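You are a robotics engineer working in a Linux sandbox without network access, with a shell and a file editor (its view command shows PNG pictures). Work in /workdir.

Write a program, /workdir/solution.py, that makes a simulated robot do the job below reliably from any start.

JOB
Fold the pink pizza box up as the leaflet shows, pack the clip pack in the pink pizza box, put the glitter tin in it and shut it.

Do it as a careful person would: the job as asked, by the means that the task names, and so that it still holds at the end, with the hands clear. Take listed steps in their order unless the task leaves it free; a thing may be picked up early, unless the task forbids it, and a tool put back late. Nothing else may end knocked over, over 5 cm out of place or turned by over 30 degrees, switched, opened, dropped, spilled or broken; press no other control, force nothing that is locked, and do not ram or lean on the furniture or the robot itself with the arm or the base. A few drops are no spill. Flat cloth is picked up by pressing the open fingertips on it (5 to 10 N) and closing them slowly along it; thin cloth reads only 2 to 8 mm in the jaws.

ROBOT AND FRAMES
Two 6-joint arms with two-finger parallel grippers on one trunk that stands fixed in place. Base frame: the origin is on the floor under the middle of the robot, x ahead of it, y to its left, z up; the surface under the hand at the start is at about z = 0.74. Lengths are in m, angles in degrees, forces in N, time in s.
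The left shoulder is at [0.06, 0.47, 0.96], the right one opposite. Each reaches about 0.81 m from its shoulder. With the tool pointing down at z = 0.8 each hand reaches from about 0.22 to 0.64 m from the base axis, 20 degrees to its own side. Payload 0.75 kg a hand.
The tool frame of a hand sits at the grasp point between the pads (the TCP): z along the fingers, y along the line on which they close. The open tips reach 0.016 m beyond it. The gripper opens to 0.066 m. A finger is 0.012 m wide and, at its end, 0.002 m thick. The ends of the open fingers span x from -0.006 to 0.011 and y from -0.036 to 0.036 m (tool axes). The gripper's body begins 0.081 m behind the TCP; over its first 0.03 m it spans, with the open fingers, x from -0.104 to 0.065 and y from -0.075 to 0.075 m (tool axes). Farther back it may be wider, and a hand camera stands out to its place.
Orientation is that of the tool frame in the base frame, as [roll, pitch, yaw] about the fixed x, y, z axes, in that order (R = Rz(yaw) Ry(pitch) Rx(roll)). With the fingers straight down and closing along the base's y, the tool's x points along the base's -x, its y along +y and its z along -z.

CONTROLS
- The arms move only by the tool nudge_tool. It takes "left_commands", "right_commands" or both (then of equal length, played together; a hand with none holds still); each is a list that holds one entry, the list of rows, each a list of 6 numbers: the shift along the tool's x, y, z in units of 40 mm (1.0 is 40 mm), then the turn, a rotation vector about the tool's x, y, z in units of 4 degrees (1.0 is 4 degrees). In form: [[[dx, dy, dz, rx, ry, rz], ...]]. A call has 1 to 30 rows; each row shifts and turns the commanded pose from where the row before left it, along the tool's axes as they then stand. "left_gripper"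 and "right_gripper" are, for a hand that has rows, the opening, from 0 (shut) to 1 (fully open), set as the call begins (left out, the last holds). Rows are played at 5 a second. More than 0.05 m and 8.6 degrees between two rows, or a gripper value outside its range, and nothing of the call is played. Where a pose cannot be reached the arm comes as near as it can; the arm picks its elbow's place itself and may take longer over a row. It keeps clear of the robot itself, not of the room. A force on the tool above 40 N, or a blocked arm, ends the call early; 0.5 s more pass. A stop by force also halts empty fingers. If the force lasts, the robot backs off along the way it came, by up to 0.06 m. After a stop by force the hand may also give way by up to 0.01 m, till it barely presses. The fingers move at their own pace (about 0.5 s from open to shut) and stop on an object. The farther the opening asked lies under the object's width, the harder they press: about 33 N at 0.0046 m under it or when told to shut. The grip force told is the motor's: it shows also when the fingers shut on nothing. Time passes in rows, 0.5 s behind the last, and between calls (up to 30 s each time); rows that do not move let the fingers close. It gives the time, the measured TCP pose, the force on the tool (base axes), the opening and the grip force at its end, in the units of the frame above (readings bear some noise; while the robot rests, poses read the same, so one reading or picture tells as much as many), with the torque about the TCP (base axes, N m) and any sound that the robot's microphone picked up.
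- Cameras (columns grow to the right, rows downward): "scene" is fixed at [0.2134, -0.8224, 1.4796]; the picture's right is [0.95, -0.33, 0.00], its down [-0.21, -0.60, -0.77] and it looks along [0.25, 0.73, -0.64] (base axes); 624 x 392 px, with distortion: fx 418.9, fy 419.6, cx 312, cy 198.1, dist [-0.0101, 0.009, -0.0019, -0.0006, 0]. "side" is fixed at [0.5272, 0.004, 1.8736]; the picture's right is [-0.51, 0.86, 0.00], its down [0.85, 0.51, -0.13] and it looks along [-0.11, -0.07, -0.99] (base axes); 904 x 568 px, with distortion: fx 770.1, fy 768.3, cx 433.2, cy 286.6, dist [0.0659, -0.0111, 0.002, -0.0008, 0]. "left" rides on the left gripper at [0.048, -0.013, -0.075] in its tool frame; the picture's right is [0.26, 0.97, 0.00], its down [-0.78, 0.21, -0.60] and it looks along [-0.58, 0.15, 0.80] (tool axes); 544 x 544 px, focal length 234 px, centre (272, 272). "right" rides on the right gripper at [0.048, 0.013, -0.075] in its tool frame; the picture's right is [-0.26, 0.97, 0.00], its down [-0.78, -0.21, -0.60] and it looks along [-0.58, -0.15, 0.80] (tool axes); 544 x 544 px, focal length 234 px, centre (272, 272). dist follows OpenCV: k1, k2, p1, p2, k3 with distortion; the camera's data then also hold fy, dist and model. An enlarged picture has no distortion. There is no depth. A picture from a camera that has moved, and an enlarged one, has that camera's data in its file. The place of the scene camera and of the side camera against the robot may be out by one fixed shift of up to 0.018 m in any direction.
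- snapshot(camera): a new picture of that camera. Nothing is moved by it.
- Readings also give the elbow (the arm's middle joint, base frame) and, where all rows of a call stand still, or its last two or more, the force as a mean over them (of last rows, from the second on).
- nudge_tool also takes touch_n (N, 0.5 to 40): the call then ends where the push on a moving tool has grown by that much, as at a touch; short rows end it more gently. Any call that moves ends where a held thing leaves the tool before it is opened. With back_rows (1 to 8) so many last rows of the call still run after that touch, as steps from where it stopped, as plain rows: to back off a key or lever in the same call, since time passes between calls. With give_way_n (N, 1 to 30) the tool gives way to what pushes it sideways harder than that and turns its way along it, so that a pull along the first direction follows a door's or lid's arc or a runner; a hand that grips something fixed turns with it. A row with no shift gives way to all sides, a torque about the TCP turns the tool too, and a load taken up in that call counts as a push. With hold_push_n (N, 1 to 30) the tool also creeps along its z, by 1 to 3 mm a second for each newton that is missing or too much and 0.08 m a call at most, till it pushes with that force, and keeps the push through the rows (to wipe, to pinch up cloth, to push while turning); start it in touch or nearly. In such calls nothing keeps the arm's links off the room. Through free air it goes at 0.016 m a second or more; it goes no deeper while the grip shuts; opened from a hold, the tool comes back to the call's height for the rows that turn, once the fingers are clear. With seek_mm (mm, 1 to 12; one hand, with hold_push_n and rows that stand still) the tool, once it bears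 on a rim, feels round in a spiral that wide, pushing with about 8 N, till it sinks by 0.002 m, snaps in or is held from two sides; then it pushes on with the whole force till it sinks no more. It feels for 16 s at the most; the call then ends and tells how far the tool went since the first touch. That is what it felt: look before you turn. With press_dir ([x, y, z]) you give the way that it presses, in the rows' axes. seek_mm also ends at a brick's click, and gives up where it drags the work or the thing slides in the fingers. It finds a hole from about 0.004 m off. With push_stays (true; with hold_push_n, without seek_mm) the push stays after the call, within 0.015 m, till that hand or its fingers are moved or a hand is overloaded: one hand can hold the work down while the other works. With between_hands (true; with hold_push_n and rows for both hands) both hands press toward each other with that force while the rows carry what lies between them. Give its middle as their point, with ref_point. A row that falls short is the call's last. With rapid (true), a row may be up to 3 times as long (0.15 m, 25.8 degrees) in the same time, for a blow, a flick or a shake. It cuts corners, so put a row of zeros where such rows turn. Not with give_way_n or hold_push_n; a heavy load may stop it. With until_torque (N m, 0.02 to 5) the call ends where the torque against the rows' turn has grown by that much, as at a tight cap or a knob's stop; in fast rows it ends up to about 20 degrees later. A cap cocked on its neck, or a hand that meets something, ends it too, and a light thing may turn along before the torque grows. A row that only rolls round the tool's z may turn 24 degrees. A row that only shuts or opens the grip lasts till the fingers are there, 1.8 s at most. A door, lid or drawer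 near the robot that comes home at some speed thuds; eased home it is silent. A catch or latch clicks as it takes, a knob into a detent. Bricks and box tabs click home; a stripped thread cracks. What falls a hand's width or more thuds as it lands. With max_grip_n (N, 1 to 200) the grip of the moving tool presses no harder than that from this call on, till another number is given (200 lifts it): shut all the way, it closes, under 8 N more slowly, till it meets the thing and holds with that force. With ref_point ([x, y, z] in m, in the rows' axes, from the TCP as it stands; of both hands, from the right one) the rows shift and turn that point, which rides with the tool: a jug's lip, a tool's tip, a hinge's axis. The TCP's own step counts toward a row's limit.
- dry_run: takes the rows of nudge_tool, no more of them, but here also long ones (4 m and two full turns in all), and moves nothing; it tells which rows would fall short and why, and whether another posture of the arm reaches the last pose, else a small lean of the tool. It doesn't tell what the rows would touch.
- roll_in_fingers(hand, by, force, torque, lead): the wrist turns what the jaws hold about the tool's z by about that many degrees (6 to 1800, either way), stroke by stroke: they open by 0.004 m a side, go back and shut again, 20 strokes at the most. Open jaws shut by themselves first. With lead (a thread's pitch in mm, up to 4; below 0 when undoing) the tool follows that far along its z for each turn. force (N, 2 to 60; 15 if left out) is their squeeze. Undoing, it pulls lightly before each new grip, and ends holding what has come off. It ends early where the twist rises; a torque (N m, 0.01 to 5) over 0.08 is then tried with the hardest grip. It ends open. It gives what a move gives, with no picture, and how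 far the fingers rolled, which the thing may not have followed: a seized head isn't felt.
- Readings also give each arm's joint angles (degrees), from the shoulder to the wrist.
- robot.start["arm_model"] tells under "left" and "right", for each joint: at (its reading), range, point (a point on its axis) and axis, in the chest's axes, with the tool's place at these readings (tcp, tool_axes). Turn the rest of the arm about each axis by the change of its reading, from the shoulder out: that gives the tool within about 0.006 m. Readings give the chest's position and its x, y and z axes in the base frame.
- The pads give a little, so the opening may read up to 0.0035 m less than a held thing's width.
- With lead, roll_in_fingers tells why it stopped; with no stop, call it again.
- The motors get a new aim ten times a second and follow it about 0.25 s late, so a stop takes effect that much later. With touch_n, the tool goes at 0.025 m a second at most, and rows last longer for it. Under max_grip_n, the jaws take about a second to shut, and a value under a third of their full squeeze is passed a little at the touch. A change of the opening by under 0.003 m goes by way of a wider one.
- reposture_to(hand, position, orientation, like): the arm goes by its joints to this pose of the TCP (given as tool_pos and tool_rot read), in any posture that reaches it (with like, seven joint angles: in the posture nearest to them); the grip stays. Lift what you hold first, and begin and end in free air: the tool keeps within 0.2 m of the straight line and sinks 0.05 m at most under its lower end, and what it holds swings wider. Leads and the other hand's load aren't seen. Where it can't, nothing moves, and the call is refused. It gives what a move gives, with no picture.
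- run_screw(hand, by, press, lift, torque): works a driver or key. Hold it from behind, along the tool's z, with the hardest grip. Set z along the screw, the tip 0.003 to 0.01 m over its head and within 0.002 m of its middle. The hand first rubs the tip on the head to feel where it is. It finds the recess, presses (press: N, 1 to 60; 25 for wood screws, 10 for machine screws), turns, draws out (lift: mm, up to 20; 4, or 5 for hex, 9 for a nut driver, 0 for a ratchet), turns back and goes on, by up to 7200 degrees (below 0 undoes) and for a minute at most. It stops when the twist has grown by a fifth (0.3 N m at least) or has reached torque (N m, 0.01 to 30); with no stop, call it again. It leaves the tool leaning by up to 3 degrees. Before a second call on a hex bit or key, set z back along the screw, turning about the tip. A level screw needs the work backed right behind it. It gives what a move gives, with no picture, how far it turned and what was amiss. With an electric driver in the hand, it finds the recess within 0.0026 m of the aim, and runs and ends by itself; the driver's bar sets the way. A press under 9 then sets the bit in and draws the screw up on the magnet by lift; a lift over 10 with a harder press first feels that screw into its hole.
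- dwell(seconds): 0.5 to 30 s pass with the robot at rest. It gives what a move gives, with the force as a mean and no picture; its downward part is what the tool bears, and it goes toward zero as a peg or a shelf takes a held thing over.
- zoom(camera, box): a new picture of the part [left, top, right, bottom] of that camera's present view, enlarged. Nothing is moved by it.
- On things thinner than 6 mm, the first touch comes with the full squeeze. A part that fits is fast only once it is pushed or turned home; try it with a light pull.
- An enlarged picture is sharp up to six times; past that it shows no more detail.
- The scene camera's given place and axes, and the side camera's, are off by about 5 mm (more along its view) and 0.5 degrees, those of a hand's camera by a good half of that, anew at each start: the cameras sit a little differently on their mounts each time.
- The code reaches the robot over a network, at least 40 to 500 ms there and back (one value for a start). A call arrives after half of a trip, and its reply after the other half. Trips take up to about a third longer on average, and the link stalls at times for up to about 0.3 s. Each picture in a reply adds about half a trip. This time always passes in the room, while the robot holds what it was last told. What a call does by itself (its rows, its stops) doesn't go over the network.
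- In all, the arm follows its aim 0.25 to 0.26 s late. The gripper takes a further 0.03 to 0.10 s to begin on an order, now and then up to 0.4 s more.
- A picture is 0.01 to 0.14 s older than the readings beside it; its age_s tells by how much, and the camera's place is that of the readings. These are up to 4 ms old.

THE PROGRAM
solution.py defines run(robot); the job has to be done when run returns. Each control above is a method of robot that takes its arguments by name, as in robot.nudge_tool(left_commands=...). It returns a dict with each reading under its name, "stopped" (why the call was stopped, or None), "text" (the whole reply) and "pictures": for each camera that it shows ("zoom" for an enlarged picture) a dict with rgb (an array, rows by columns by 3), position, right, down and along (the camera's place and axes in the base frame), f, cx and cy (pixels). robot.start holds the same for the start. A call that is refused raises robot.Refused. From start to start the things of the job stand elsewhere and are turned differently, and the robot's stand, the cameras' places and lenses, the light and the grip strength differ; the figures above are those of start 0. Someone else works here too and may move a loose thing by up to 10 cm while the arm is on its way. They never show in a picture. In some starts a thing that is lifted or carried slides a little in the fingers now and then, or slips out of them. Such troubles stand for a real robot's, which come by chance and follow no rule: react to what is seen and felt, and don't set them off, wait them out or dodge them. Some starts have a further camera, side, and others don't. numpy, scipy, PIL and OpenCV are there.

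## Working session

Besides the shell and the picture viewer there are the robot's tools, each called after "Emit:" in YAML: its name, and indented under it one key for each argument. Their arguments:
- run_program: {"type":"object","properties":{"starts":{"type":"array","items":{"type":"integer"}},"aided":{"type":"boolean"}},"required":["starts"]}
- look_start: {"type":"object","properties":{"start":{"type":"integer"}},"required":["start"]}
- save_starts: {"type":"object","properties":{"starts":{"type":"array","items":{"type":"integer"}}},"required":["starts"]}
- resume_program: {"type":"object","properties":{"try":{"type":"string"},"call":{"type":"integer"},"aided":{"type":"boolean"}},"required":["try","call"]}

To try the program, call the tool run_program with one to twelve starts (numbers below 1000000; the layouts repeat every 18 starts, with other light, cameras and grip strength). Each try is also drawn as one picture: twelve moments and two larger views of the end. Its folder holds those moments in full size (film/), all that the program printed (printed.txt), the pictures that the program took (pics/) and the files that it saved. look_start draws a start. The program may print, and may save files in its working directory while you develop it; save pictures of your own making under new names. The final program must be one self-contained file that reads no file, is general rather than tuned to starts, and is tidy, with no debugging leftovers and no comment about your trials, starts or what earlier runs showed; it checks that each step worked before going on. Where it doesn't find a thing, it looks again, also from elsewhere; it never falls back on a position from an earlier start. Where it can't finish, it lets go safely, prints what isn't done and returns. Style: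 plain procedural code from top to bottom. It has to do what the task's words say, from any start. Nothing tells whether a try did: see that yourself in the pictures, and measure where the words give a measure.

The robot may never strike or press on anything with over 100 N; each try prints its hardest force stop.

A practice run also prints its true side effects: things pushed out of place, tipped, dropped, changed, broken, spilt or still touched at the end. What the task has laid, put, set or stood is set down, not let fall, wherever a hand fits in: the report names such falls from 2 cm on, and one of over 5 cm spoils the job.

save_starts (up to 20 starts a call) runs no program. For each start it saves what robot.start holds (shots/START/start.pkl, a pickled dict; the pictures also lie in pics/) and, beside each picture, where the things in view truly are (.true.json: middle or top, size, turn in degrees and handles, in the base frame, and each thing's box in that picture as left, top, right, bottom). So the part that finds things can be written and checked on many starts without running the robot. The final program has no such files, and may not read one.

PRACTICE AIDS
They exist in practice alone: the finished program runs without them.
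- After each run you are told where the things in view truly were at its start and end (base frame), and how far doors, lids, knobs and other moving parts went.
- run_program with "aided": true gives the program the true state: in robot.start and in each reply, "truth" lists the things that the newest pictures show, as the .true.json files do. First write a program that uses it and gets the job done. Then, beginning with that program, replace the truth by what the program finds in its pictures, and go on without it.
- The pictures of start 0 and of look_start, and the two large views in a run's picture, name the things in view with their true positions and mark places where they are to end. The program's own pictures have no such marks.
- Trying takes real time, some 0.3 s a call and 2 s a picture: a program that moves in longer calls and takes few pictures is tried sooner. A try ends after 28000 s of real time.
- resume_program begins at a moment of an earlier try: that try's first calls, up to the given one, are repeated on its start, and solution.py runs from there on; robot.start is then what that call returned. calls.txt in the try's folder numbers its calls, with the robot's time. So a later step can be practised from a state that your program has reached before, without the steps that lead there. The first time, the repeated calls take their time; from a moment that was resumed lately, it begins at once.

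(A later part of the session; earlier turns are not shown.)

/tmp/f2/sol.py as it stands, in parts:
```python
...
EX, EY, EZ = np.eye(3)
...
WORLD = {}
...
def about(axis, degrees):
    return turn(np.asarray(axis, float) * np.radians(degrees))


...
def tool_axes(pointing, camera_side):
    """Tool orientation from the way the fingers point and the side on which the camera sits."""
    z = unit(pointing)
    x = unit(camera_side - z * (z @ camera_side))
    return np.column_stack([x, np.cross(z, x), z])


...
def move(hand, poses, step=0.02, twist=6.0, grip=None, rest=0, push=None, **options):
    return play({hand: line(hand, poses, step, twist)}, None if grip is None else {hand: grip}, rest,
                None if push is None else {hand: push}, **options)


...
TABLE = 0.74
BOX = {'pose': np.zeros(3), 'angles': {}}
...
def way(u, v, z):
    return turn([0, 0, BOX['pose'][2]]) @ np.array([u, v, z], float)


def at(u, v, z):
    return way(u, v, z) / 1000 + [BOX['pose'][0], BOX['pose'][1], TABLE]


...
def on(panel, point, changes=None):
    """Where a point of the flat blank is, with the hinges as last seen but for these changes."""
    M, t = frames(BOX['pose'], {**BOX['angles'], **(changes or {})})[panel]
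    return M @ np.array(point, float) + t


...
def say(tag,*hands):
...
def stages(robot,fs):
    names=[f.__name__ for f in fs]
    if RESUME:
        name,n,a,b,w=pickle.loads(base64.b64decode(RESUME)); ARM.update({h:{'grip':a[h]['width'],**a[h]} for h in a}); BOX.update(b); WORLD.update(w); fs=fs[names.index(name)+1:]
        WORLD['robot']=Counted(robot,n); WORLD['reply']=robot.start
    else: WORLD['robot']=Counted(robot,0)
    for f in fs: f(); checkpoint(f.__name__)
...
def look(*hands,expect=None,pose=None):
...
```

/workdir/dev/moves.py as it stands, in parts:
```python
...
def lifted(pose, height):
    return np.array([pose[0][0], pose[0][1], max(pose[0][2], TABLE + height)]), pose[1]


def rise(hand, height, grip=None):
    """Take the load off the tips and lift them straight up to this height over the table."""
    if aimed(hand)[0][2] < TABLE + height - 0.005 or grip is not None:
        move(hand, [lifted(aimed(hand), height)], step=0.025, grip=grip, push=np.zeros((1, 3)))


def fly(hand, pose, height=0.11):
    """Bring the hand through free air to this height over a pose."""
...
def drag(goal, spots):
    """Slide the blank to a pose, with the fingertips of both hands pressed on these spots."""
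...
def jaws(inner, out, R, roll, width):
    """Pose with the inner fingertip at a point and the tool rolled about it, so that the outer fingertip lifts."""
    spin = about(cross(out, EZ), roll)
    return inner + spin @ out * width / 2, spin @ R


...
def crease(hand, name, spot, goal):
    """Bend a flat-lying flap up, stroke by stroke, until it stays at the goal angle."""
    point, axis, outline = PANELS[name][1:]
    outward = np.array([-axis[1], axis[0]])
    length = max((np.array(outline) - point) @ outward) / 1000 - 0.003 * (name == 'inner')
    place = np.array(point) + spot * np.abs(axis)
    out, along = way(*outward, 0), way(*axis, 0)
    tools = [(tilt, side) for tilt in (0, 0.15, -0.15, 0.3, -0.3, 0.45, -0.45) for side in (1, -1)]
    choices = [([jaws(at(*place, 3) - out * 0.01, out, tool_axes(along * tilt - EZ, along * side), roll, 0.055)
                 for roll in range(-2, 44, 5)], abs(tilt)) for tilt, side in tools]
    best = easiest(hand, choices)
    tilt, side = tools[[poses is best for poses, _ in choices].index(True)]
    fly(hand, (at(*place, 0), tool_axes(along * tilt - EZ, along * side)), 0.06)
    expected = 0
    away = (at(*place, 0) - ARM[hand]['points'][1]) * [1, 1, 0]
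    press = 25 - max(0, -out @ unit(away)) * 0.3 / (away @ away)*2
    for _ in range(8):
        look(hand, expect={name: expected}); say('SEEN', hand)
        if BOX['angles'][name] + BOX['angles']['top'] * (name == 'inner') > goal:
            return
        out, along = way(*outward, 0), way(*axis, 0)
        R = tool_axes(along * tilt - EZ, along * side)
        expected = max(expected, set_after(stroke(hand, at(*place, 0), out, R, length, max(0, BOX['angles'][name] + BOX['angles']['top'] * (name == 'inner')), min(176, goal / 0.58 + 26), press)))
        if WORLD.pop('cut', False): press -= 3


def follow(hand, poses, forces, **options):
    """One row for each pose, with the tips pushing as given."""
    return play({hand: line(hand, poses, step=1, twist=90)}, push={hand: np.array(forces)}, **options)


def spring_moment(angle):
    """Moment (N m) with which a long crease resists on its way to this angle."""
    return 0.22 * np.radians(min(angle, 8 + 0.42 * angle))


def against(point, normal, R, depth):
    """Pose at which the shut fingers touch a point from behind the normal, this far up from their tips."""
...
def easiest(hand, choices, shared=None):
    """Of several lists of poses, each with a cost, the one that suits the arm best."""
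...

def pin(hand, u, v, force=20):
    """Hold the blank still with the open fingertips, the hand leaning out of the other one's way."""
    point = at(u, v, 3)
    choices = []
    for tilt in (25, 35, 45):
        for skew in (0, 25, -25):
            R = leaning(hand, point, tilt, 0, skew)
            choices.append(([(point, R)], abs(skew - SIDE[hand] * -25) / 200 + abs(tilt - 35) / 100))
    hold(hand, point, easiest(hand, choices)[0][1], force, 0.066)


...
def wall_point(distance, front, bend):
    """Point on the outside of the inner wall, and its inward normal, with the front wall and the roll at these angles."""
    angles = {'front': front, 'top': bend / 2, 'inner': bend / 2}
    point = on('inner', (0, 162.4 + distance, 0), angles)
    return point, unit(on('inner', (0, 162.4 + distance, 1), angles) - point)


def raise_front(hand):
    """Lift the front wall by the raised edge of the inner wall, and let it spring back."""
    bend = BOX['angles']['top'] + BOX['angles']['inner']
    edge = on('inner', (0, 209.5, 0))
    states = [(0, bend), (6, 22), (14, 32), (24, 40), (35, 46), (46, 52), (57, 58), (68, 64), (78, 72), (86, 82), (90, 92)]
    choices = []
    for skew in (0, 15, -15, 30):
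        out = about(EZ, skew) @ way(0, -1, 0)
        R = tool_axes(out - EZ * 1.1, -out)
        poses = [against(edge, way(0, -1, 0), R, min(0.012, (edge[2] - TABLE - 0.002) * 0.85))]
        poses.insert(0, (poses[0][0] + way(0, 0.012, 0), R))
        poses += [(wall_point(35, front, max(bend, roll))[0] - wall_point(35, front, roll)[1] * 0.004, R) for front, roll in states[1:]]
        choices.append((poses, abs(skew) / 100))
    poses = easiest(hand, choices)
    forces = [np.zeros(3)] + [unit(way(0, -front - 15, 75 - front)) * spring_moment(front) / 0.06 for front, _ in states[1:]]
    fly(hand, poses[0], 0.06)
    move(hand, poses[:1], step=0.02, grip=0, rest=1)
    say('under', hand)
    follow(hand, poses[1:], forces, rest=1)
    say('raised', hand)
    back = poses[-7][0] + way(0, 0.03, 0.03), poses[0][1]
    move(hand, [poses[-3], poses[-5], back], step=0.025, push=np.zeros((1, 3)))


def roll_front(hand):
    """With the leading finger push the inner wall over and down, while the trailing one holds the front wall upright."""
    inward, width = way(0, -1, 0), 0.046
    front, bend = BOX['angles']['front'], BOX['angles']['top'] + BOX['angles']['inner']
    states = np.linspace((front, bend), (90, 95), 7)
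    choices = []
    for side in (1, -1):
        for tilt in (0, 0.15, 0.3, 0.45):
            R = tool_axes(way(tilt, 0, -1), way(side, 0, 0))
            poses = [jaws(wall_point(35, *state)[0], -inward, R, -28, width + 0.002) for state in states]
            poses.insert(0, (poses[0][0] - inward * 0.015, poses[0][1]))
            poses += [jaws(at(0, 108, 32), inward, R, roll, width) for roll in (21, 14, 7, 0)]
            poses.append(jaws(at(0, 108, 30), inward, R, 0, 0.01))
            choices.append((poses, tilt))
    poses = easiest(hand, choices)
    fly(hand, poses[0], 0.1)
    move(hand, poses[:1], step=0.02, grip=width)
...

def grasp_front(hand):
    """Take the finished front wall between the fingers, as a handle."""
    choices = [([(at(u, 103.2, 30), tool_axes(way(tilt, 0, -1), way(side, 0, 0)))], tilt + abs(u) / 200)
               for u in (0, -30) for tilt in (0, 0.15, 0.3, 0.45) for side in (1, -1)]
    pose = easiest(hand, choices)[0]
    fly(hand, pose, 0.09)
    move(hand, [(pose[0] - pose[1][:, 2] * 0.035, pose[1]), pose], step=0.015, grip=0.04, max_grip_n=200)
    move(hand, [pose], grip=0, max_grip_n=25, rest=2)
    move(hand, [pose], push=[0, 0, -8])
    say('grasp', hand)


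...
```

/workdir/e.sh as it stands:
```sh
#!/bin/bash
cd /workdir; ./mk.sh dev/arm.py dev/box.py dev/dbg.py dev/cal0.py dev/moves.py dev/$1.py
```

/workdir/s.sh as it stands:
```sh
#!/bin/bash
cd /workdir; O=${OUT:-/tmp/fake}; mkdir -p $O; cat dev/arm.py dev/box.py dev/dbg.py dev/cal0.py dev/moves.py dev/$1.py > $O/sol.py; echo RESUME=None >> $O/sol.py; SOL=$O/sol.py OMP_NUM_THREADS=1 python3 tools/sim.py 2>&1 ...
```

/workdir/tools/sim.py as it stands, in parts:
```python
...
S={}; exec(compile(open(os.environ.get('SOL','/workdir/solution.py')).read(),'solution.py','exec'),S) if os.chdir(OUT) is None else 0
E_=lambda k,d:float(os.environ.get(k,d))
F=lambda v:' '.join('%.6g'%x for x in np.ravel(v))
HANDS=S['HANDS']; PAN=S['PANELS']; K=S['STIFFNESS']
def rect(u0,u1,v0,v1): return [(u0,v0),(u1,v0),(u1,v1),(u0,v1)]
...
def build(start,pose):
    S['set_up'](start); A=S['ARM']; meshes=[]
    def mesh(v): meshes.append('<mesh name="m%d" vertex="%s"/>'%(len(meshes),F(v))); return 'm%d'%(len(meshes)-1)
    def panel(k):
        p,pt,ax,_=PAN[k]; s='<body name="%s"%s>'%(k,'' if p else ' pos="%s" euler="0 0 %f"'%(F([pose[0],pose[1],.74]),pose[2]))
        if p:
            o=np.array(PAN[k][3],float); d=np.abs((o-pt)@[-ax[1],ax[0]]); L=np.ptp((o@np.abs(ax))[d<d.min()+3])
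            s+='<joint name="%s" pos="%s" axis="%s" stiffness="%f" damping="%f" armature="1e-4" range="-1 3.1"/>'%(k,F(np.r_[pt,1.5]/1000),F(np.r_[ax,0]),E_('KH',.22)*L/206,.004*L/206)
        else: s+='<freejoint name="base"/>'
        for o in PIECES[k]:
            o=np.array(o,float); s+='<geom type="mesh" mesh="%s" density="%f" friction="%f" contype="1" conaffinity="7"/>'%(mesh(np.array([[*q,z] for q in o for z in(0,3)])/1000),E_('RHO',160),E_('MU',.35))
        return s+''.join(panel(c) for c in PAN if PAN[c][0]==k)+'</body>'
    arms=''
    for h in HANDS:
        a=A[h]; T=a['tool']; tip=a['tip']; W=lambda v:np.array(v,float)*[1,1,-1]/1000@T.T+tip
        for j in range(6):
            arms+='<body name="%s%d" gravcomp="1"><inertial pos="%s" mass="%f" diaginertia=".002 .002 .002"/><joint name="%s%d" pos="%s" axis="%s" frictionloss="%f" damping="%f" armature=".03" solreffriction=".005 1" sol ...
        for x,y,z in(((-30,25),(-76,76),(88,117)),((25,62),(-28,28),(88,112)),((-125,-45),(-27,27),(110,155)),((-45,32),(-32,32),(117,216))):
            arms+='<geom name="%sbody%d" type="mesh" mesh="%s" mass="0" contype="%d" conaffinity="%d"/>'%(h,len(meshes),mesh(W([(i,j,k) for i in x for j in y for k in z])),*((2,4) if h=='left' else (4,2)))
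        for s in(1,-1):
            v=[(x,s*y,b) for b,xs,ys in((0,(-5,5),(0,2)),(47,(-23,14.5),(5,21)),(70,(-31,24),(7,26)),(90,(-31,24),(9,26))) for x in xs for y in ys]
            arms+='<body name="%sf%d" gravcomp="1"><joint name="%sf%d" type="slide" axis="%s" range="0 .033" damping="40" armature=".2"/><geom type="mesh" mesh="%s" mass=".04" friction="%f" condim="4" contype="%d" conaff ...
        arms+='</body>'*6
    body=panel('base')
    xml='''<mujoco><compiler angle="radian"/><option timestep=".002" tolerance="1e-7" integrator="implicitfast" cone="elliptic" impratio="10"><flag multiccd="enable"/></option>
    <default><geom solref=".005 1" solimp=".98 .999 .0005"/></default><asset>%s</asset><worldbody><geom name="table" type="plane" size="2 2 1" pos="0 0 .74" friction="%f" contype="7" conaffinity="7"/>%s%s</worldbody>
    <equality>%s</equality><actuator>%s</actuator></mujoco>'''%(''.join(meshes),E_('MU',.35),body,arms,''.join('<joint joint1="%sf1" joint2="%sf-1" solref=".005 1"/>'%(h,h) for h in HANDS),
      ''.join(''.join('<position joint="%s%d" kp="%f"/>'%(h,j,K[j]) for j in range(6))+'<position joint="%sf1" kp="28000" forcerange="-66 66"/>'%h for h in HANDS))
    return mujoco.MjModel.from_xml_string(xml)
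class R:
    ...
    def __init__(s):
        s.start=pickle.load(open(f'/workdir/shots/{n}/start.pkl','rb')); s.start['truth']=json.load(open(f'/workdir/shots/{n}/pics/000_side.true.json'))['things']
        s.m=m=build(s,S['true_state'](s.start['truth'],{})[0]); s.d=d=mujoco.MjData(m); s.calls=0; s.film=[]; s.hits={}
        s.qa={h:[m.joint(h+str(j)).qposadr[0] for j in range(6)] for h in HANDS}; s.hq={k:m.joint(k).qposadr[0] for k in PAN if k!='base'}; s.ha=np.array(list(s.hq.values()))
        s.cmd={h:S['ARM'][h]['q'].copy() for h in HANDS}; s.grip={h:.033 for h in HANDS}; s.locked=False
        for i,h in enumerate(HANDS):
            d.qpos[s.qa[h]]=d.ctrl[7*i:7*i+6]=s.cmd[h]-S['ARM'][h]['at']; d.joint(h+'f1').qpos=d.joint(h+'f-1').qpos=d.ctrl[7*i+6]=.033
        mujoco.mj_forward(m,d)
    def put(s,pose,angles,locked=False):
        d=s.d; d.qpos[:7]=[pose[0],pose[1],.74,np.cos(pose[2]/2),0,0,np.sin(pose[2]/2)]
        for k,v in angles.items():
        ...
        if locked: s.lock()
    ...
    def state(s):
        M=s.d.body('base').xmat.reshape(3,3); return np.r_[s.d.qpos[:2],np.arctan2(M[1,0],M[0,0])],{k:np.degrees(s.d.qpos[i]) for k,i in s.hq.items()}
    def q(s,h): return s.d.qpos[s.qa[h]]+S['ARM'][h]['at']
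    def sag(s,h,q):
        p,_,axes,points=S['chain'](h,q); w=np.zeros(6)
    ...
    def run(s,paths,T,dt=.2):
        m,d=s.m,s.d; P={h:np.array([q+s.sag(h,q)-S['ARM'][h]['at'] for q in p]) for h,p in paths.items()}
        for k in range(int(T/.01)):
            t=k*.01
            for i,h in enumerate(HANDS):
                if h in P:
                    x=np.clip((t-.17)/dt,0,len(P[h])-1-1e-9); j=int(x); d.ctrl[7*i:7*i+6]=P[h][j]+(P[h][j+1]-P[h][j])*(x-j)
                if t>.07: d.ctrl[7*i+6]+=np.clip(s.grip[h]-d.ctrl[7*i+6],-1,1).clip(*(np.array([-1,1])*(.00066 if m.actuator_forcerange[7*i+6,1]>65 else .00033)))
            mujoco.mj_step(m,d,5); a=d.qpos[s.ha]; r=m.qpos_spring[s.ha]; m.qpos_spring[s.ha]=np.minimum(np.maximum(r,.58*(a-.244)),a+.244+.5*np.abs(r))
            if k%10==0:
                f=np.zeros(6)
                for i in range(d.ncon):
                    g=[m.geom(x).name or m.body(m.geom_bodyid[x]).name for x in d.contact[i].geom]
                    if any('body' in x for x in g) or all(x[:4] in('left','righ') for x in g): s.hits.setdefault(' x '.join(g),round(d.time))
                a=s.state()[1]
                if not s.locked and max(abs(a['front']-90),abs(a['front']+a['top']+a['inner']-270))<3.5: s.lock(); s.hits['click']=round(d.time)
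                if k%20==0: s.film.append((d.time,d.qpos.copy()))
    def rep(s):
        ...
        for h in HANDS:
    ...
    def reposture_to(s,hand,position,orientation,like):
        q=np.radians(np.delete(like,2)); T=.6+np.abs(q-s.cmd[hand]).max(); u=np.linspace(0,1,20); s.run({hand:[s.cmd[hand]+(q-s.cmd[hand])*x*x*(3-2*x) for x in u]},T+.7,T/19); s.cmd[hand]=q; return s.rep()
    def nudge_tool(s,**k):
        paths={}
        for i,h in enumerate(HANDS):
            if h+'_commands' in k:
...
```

```bash
cd /workdir; python3 - <<'E'
import re
s=open('tools/sim.py').read()
s=s.replace("<equality>%s</equality>","<contact><exclude body1=\"front\" body2=\"far\"/><exclude body1=\"front\" body2=\"near\"/></contact><equality>%s</equality>")
s=s.replace("m.qpos_spring[s.ha]=np.minimum(np.maximum(r,.58*(a-.244)),a+.244+.5*np.abs(r))","s.top=np.maximum(s.top,np.maximum(r,.58*(a-.244))); m.qpos_spring[s.ha]=np.minimum(np.maximum(np.maximum(r,.58*(a-.244)),np.minimum(s.top,a-.35)),a+.16+.1*(r<.1))")
s=s.replace("s.locked=False\n","s.locked=False; s.top=np.zeros(len(s.ha))\n")
s=s.replace("q=np.radians(np.delete(like,2)); T=.6","q=np.radians(np.delete(like,2))\n        if E_('TELE',1):\n            i=7*HANDS.index(hand); s.d.qpos[s.qa[hand]]=s.d.ctrl[i:i+6]=q+s.sag(hand,q)-S['ARM'][hand]['at']; s.d.time+=.6+np.abs(q-s.cmd[hand]).max()+.7; s.cmd[hand]=q; mujoco.mj_forward(s.m,s.d); return s.rep()\n        T=.6")
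s=s.replace("return np.r_[s.d.qpos[:2],np.arctan2(M[1,0],M[0,0])],","return np.r_[s.d.qpos[:2]+ERR[:2],np.arctan2(M[1,0],M[0,0])],")
s=s.replace("HANDS=S['HANDS'];","ERR=np.array([E_('DU',0),E_('DV',0),E_('DZ',0)])/1000; S['TABLE']+=ERR[2]; S['E_']=E_\nHANDS=S['HANDS'];")
open('tools/sim.py','w').write(s)
E
cat > dev/s2.py <<'E'
def place(): WORLD['robot'].r.put([.365,-.14,0],{'far':E_('SIDE',65),'near':E_('SIDE',65),'far front ear':E_('EAR',71),'near front ear':E_('EAR',71),'inner':14})
def front():
    pin('right',0,-40); say('pin','right')
    raise_front('left'); look('left'); say('seen','left')
    roll_front('left')
def run(robot): stages(robot,[begin,place,front])
E
time ./s.sh s2; python3 tools/see.py 11 28 12 180 0 1.5 0 100
```

```text
CP begin 2
CP place 2
easiest right 4 1.00
pin     t10 r -0,-40,6 e-0,-0,-1 F-1,-1,24 w66.0 far=65 ffe=71 inner=14 near=65 nfe=71 B365,-139,0
easiest left 0 1.00
under   t15 l 1,221,3 e1,-0,3 F-10,11,16 w0.1  B365,-139,0
raised  t18 l 3,64,68 e3,-3,8 F-11,18,11 w0.0 far=72 ffe=121 front=96 inner=35 near=72 nfe=121 top=35 B365,-140,-0
seen    t20 l 1,192,101 e1,1,1 F10,-9,-4 w0.0 far=65 ffe=71 front=47 inner=14 near=65 nfe=71 top=13 B365,-140,-0
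easiest left 2 -0.05
over    t25 l 1,83,53 e1,-4,11 F-10,23,14 w45.8 far=73 ffe=125 front=97 inner=36 near=73 nfe=125 top=36 B365,-141,0
down    t27 l 5,78,60 e5,-7,28 F-18,43,24 w45.0 far=76 ffe=131 inner=39 near=76 nfe=131 top=41 B367,-144,-0
shut    t29 l 4,86,59 e4,-17,29 F13,-22,8 w2.0 far=83 ffe=101 front=65 inner=55 near=83 nfe=101 top=54 B367,-144,-0
open    t30 l 4,92,56 e4,-11,26 F7,-16,9 w24.0 far=86 ffe=98 near=86 nfe=98 top=58 B367,-144,-0
CP front 16
 sim t=31 calls=16 real 9s {'leftbody0 x rightbody8': 27}
 end front=48 top=26 inner=26 far=65 ffe=71 near=65 nfe=71
real	0m11.390s
user	0m10.449s
sys	0m0.343s
```

View /workdir/view/a.png

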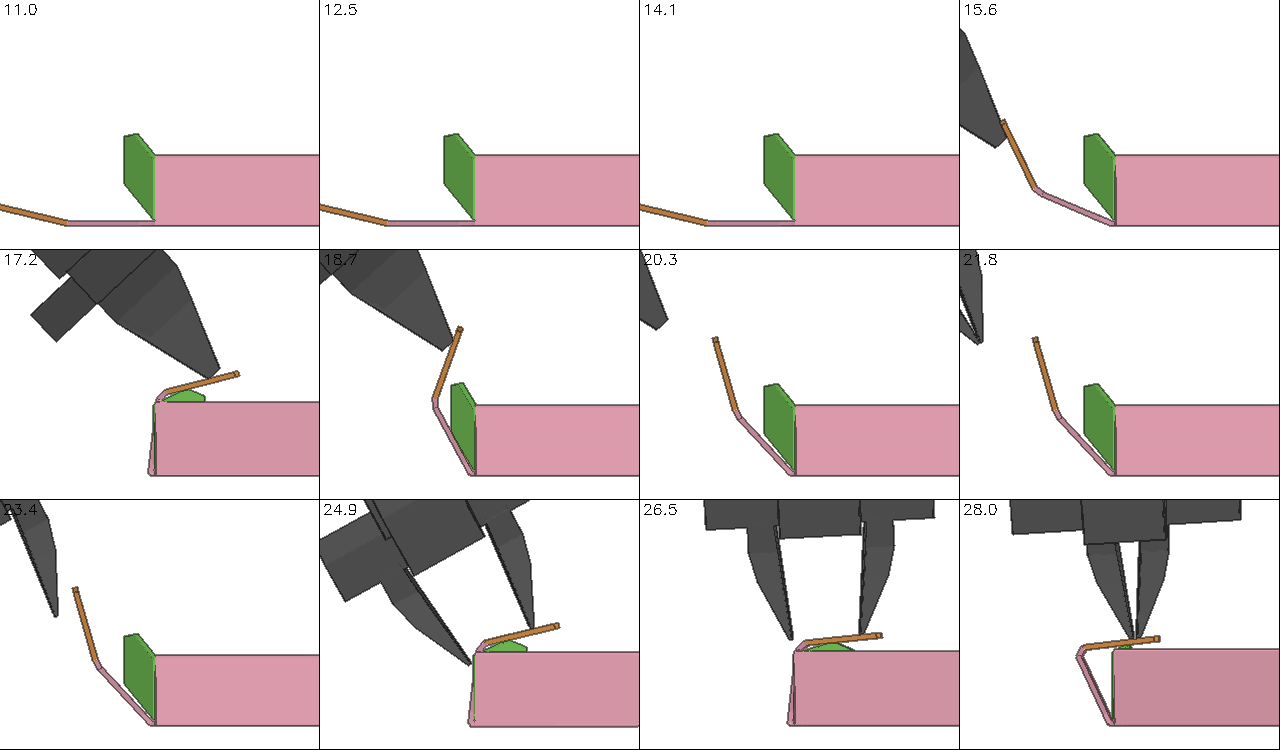

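```bash
cd /workdir; python3 - <<'E'
s=open('dev/moves.py').read()
a=s.index('def raise_front'); b=s.index('def grasp_front')
s=s[:a]+'''def raise_front(hand):
    """Lift the front wall by the raised edge of the inner wall, and let it spring back."""
    bend = BOX['angles']['top'] + BOX['angles']['inner']
    edge = on('inner', (0, 209.5, 0))
    states = [(0, bend), (7, 22), (16, 30), (26, 35), (37, 40), (48, 45), (58, 52), (66, 60), (72, 68)]
    choices = []
    for skew in (0, 15, -15, 30):
        out = about(EZ, skew) @ way(0, -1, 0)
        R = tool_axes(out - EZ * 1.1, -out)
        poses = [against(edge, way(0, -1, 0), R, min(0.012, (edge[2] - TABLE - 0.004) * 0.85))]
        poses.insert(0, (poses[0][0] + way(0, 0.012, 0.002), R))
        poses += [(wall_point(37, front, max(bend, roll))[0] - wall_point(37, front, roll)[1] * 0.004, R) for front, roll in states[1:]]
        choices.append((poses, abs(skew) / 100))
    poses = easiest(hand, choices)
    forces = [np.zeros(3)] + [wall_point(37, *state)[1] * spring_moment(state[0]) / 0.08 for state in states[1:]]
    fly(hand, poses[0], 0.06)
    move(hand, [lifted(poses[0], 0.016), poses[0]], step=0.02, grip=0, rest=1)
    say('under', hand)
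    follow(hand, poses[1:], forces, rest=1)
    say('raised', hand)
    back = poses[-6][0] + way(0, 0.03, 0.03), poses[0][1]
    move(hand, [poses[-3], poses[-5], back], step=0.025, push=np.zeros((1, 3)))


def roll_front(hand):
    """With the leading finger bring the inner wall over the ears and down, then squeeze it against the front wall."""
    inward, width = way(0, -1, 0), 0.046
    front, bend = BOX['angles']['front'], BOX['angles']['top'] + BOX['angles']['inner']
    states = list(np.linspace((front, bend, -28), (62, 58, -28), 4)) + [(67, 76, -28), (69, 94, -28), (70, 110, -24), (72, 122, -16), (74, 134, -8)]
    choices = []
    for side in (1, -1):
        for tilt in (0, 0.15, 0.3, 0.45):
            R = tool_axes(way(tilt, 0, -1), way(side, 0, 0))
            poses = [jaws(wall_point(38, *state[:2])[0], -inward, R, state[2], width + 0.002) for state in states]
            poses.insert(0, (poses[0][0] - inward * 0.02, poses[0][1]))
            poses += [(at(0, 103, 29), R), (at(0, 103, 25), R)]
            choices.append((poses, tilt))
    poses = easiest(hand, choices)
    forces = [wall_point(38, *state[:2])[1] * max(0, state[1] - 30) / 14 for state in states]
    fly(hand, poses[0], 0.1)
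    move(hand, poses[:1], step=0.02, grip=width)
    follow(hand, poses[1:7], forces[:6])
    say('over', hand)
    follow(hand, poses[7:-1], [-EZ * 6] * 4, rest=1)
    say('down', hand)
    move(hand, poses[-1:], grip=0.002, max_grip_n=25, push=-EZ * 4, rest=4)
    say('shut', hand)
    move(hand, poses[-1:], grip=0.024, max_grip_n=200, push=np.zeros((1, 3)), rest=1)
    say('open', hand)
    rise(hand, 0.11)


'''+s[b:]
s=s.replace('def pin(hand, u, v, force=20):','def pin(hand, u, v, lean=35, force=20):').replace('abs(tilt - 35) / 100','abs(tilt - lean) / 100')
open('dev/moves.py','w').write(s)
E
sed -i "s/pin('right',0,-40)/pin('right',0,-45,45)/" dev/s2.py; W=190 ./s.sh s2; python3 tools/see.py 21 29 16 180 0 1.5 0 100
```

```text
Traceback (most recent call last):
  File "solution.py", line 498, in rise
    move(hand, [lifted(aimed(hand), height)], step=0.025, grip=grip, push=np.zeros((1, 3)))
    ~~~~^^^^^^^^^^^^^^^^^^^^^^^^^^^^^^^^^^^^^^^^^^^^^^^^^^^^^^^^^^^^^^^^^^^^^^^^^^^^^^^^^^^
  File "solution.py", line 267, in move
    return play({hand: line(hand, poses, step, twist)}, None if grip is None else {hand: grip}, rest,
                       ~~~~^^^^^^^^^^^^^^^^^^^^^^^^^^
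  File "solution.py", line 205, in line
    raise GiveUp('the %s hand cannot reach %s' % (hand, np.round(p2, 3)))
GiveUp: the left hand cannot reach [ 0.4 -0.   0.8]
CP begin 2
CP place 2
easiest right 4 0.90
pin     t10 r -0,-45,6 e-0,-0,-1 F-1,-1,24 w66.0 far=65 ffe=71 inner=14 near=65 nfe=71 B365,-139,0
easiest left 0 1.00
under   t15 l -0,222,3 e-0,0,-0 F-8,8,10 w-0.0  B365,-139,0
raised  t18 l 2,97,79 e2,2,-4 F-9,15,5 w-0.0 ffe=81 front=67 inner=34 nfe=81 top=37 B365,-140,0
seen    t19 l 1,209,89 e1,1,1 F10,-9,-4 w-0.0 ffe=71 front=30 inner=14 nfe=71 top=13 B365,-140,0
easiest left 4 0.87
over    t27 l -0,105,54 e-0,-1,-0 F-10,16,10 w46.1 far=71 ffe=103 front=74 inner=42 near=71 nfe=103 top=48 B365,-140,0
down    t29 l 0,92,48 e0,-11,19 F-26,43,18 w46.1 far=92 ffe=131 front=89 inner=50 near=92 nfe=131 top=53 B365,-140,0
shut    t30 l 0,92,48 e0,-11,23 F13,-23,26 w32.9 ffe=122 inner=83 nfe=122 top=26 B365,-140,0
open    t31 l 0,92,48 e0,-11,23 F14,-25,22 w30.5 front=91 inner=89 top=20 B365,-140,0
 sim t=31 calls=16 real 7s {}
 end front=91 top=20 inner=89 far=92 ffe=122 near=92 nfe=122
```

View /workdir/view/a.png

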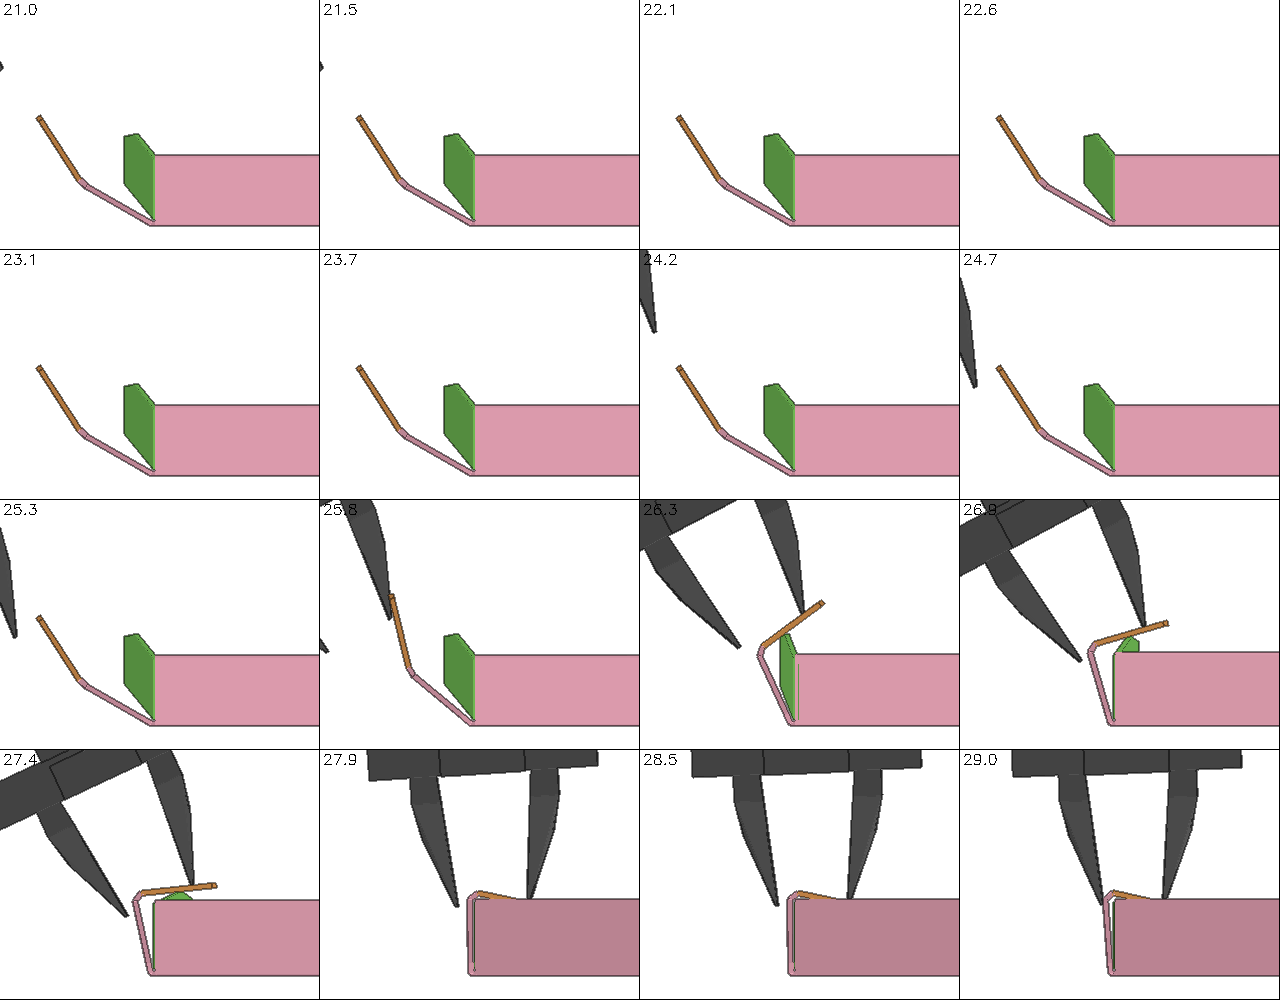

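```bash
cd /workdir; grep -E "(far|near)=1[2-7][0-9]|side[^ ]*=1[2-7][0-9]|[lr]s=1[2-7][0-9]" runs/0[12]*/log.txt | cut -c1-230; grep -c . runs/01[6-9]*/log.txt runs/02[0-2]*/log.txt
```

```text
runs/016_start17/log.txt:at175      t131 r tip [ 87.2 -69.1  17.5] aim [ 66.3 -60.    9.6] F [ 7.  -0.2  7.4] w 0.0 far=134 B374,-85,1 -6 t0
runs/017_start17/log.txt:at145      t100 r tip [ 80.7 -71.3  24.9] aim [ 76.6 -60.   26.2] F [ 6.7 -0.3  2.5] w 0.0 far=134 B376,-85,1 -5 t0
runs/017_start17/log.txt:at160      t101 r tip [ 84.5 -72.4  19.7] aim [ 70.4 -60.   18.5] F [10.5 -0.6 10.5] w 0.0 far=137 far_be=-3.0 far_fe=-3.0 B376,-85,1 -5 t0
runs/017_start17/log.txt:at170      t102 r tip [ 87.8 -74.4  15.6] aim [ 67.4 -60.   12.7] F [12.1 -0.1 12.3] w 0.0 far=138 far_be=-7.1 far_fe=-7.1 B376,-85,1 -6 t0
runs/017_start17/log.txt:press      t103 r tip [ 94.1 -80.6  10.2] aim [ 66.3 -60.    9.6] F [14.3 -0.2 16.1] w 0.0 far=138 far_be=-7.8 far_fe=-7.8 B376,-85,1 -6 t0
runs/022_start17/log.txt:a118 r28 w29 t99 r 81,-52,9 e2,-2,-0 F4,3,19 w25.2 far=121 B308,-130,2 
runs/022_start17/log.txt:a118 r27 w33 t110 r 78,-52,10 e1,-2,-0 F1,-0,18 w28.7 far=129 B273,-130,2 
runs/022_start17/log.txt:a145 r27 w24 t111 r 78,-53,9 e4,-3,0 F5,3,16 w20.0 far=135 fbe=-1.1 ffe=-1.1 B268,-131,2 
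runs/026_start17/log.txt:a122 r40 w22 t88 r 89,-59,9 e1,1,-1 F4,1,22 w13.0 far=135 B396,-178,-1 
runs/026_start17/log.txt:a146 r40 w12 t90 r 89,-59,9 e5,1,3 F8,2,22 w9.2 far=137 fbe=-3.4 ffe=-3.3 B396,-178,-1 
runs/026_start17/log.txt:a123 r40 w24 t134 r -89,-60,9 e-4,-0,-0 F-7,-3,32 w12.4 near=137 nbe=-3.9 nfe=-3.9 B413,-180,-1 
runs/026_start17/log.txt:ease    t136 r -88,-60,9 e-8,0,4 F-13,-8,33 w9.2 near=139 B415,-179,-1 
runs/028_start15/log.txt:a114 r40 w26 t105 r 93,-60,10 e-1,-0,-1 F-3,-1,26 w13.2 far=122 B371,-128,-6 
runs/028_start15/log.txt:a142 r40 w10 t106 r 95,-61,9 e7,-1,4 F8,2,28 w2.5 far=134 B371,-128,-6 
runs/028_start15/log.txt:ease    t107 r 95,-61,9 e8,-1,4 F6,4,12 w4.0 far=132 B371,-128,-6 
runs/028_start15/log.txt:a141 r40 w10 t175 r -96,-60,8 e-8,0,2 F-9,-5,30 w1.8 near=132 B392,-124,-2 
runs/028_start17/log.txt:a122 r40 w22 t90 r 89,-61,9 e-1,-1,-2 F-1,-1,24 w13.8 far=131 B361,-125,-2 
runs/028_start17/log.txt:a145 r40 w11 t92 r 91,-61,9 e6,-1,2 F6,4,23 w6.7 far=136 fbe=-1.5 ffe=-1.8 B361,-125,-2 
runs/028_start17/log.txt:a122 r40 w21 t163 r -91,-62,7 e-2,-2,-2 F-3,-3,23 w10.0 near=130 B394,-128,0 
runs/028_start17/log.txt:a144 r40 w12 t164 r -94,-62,7 e-9,-2,1 F-12,-7,32 w2.4 near=135 nfe=-1.2 B394,-128,0 
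runs/016_start17/log.txt:27
runs/017_start17/log.txt:9
runs/018_start17/log.txt:26
runs/019_start17/log.txt:33
runs/020_start17/log.txt:7
runs/021_start17/log.txt:59
runs/022_start17/log.txt:95
```

```bash
cd /workdir; cat > dev/e10.py <<'E'
def shift(goal):
    drag(np.array(goal), {'left': (15, 135), 'right': (0, -200)})
    look('left', 'right', pose=goal); say('drag')
def place(): shift([.355,-.15,0])
def far_side():
    pin('left',0,135); WORLD['limit']=6; crease('right','far',-60,86)
def run(robot): stages(robot,[begin,place,far_side])
E
sed -i 's/    for _ in range(8):\n        look/XX/' dev/moves.py; python3 - <<'E'
s=open('/workdir/dev/moves.py').read()
s=s.replace("    for _ in range(8):\n        look(hand","    for _ in range(WORLD.get('limit', 8)):\n        look(hand")
open('/workdir/dev/moves.py','w').write(s)
E
./e.sh e10; for s in 0 1 2 3 5 6; do ST=$s TL=3 ./e.sh e10; done
```

```text
fake ok t=76 calls=56
fake ok t=78 calls=56
  hold:524>drag>shift>place right leaflet -1
  hold:525>drag>shift>place right leaflet -1
fake ok t=77 calls=56
  hold:524>drag>shift>place right robot 5
  hold:525>drag>shift>place right robot 5
fake ok t=76 calls=56
fake ok t=77 calls=56
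fake ok t=76 calls=56
fake ok t=78 calls=56
```

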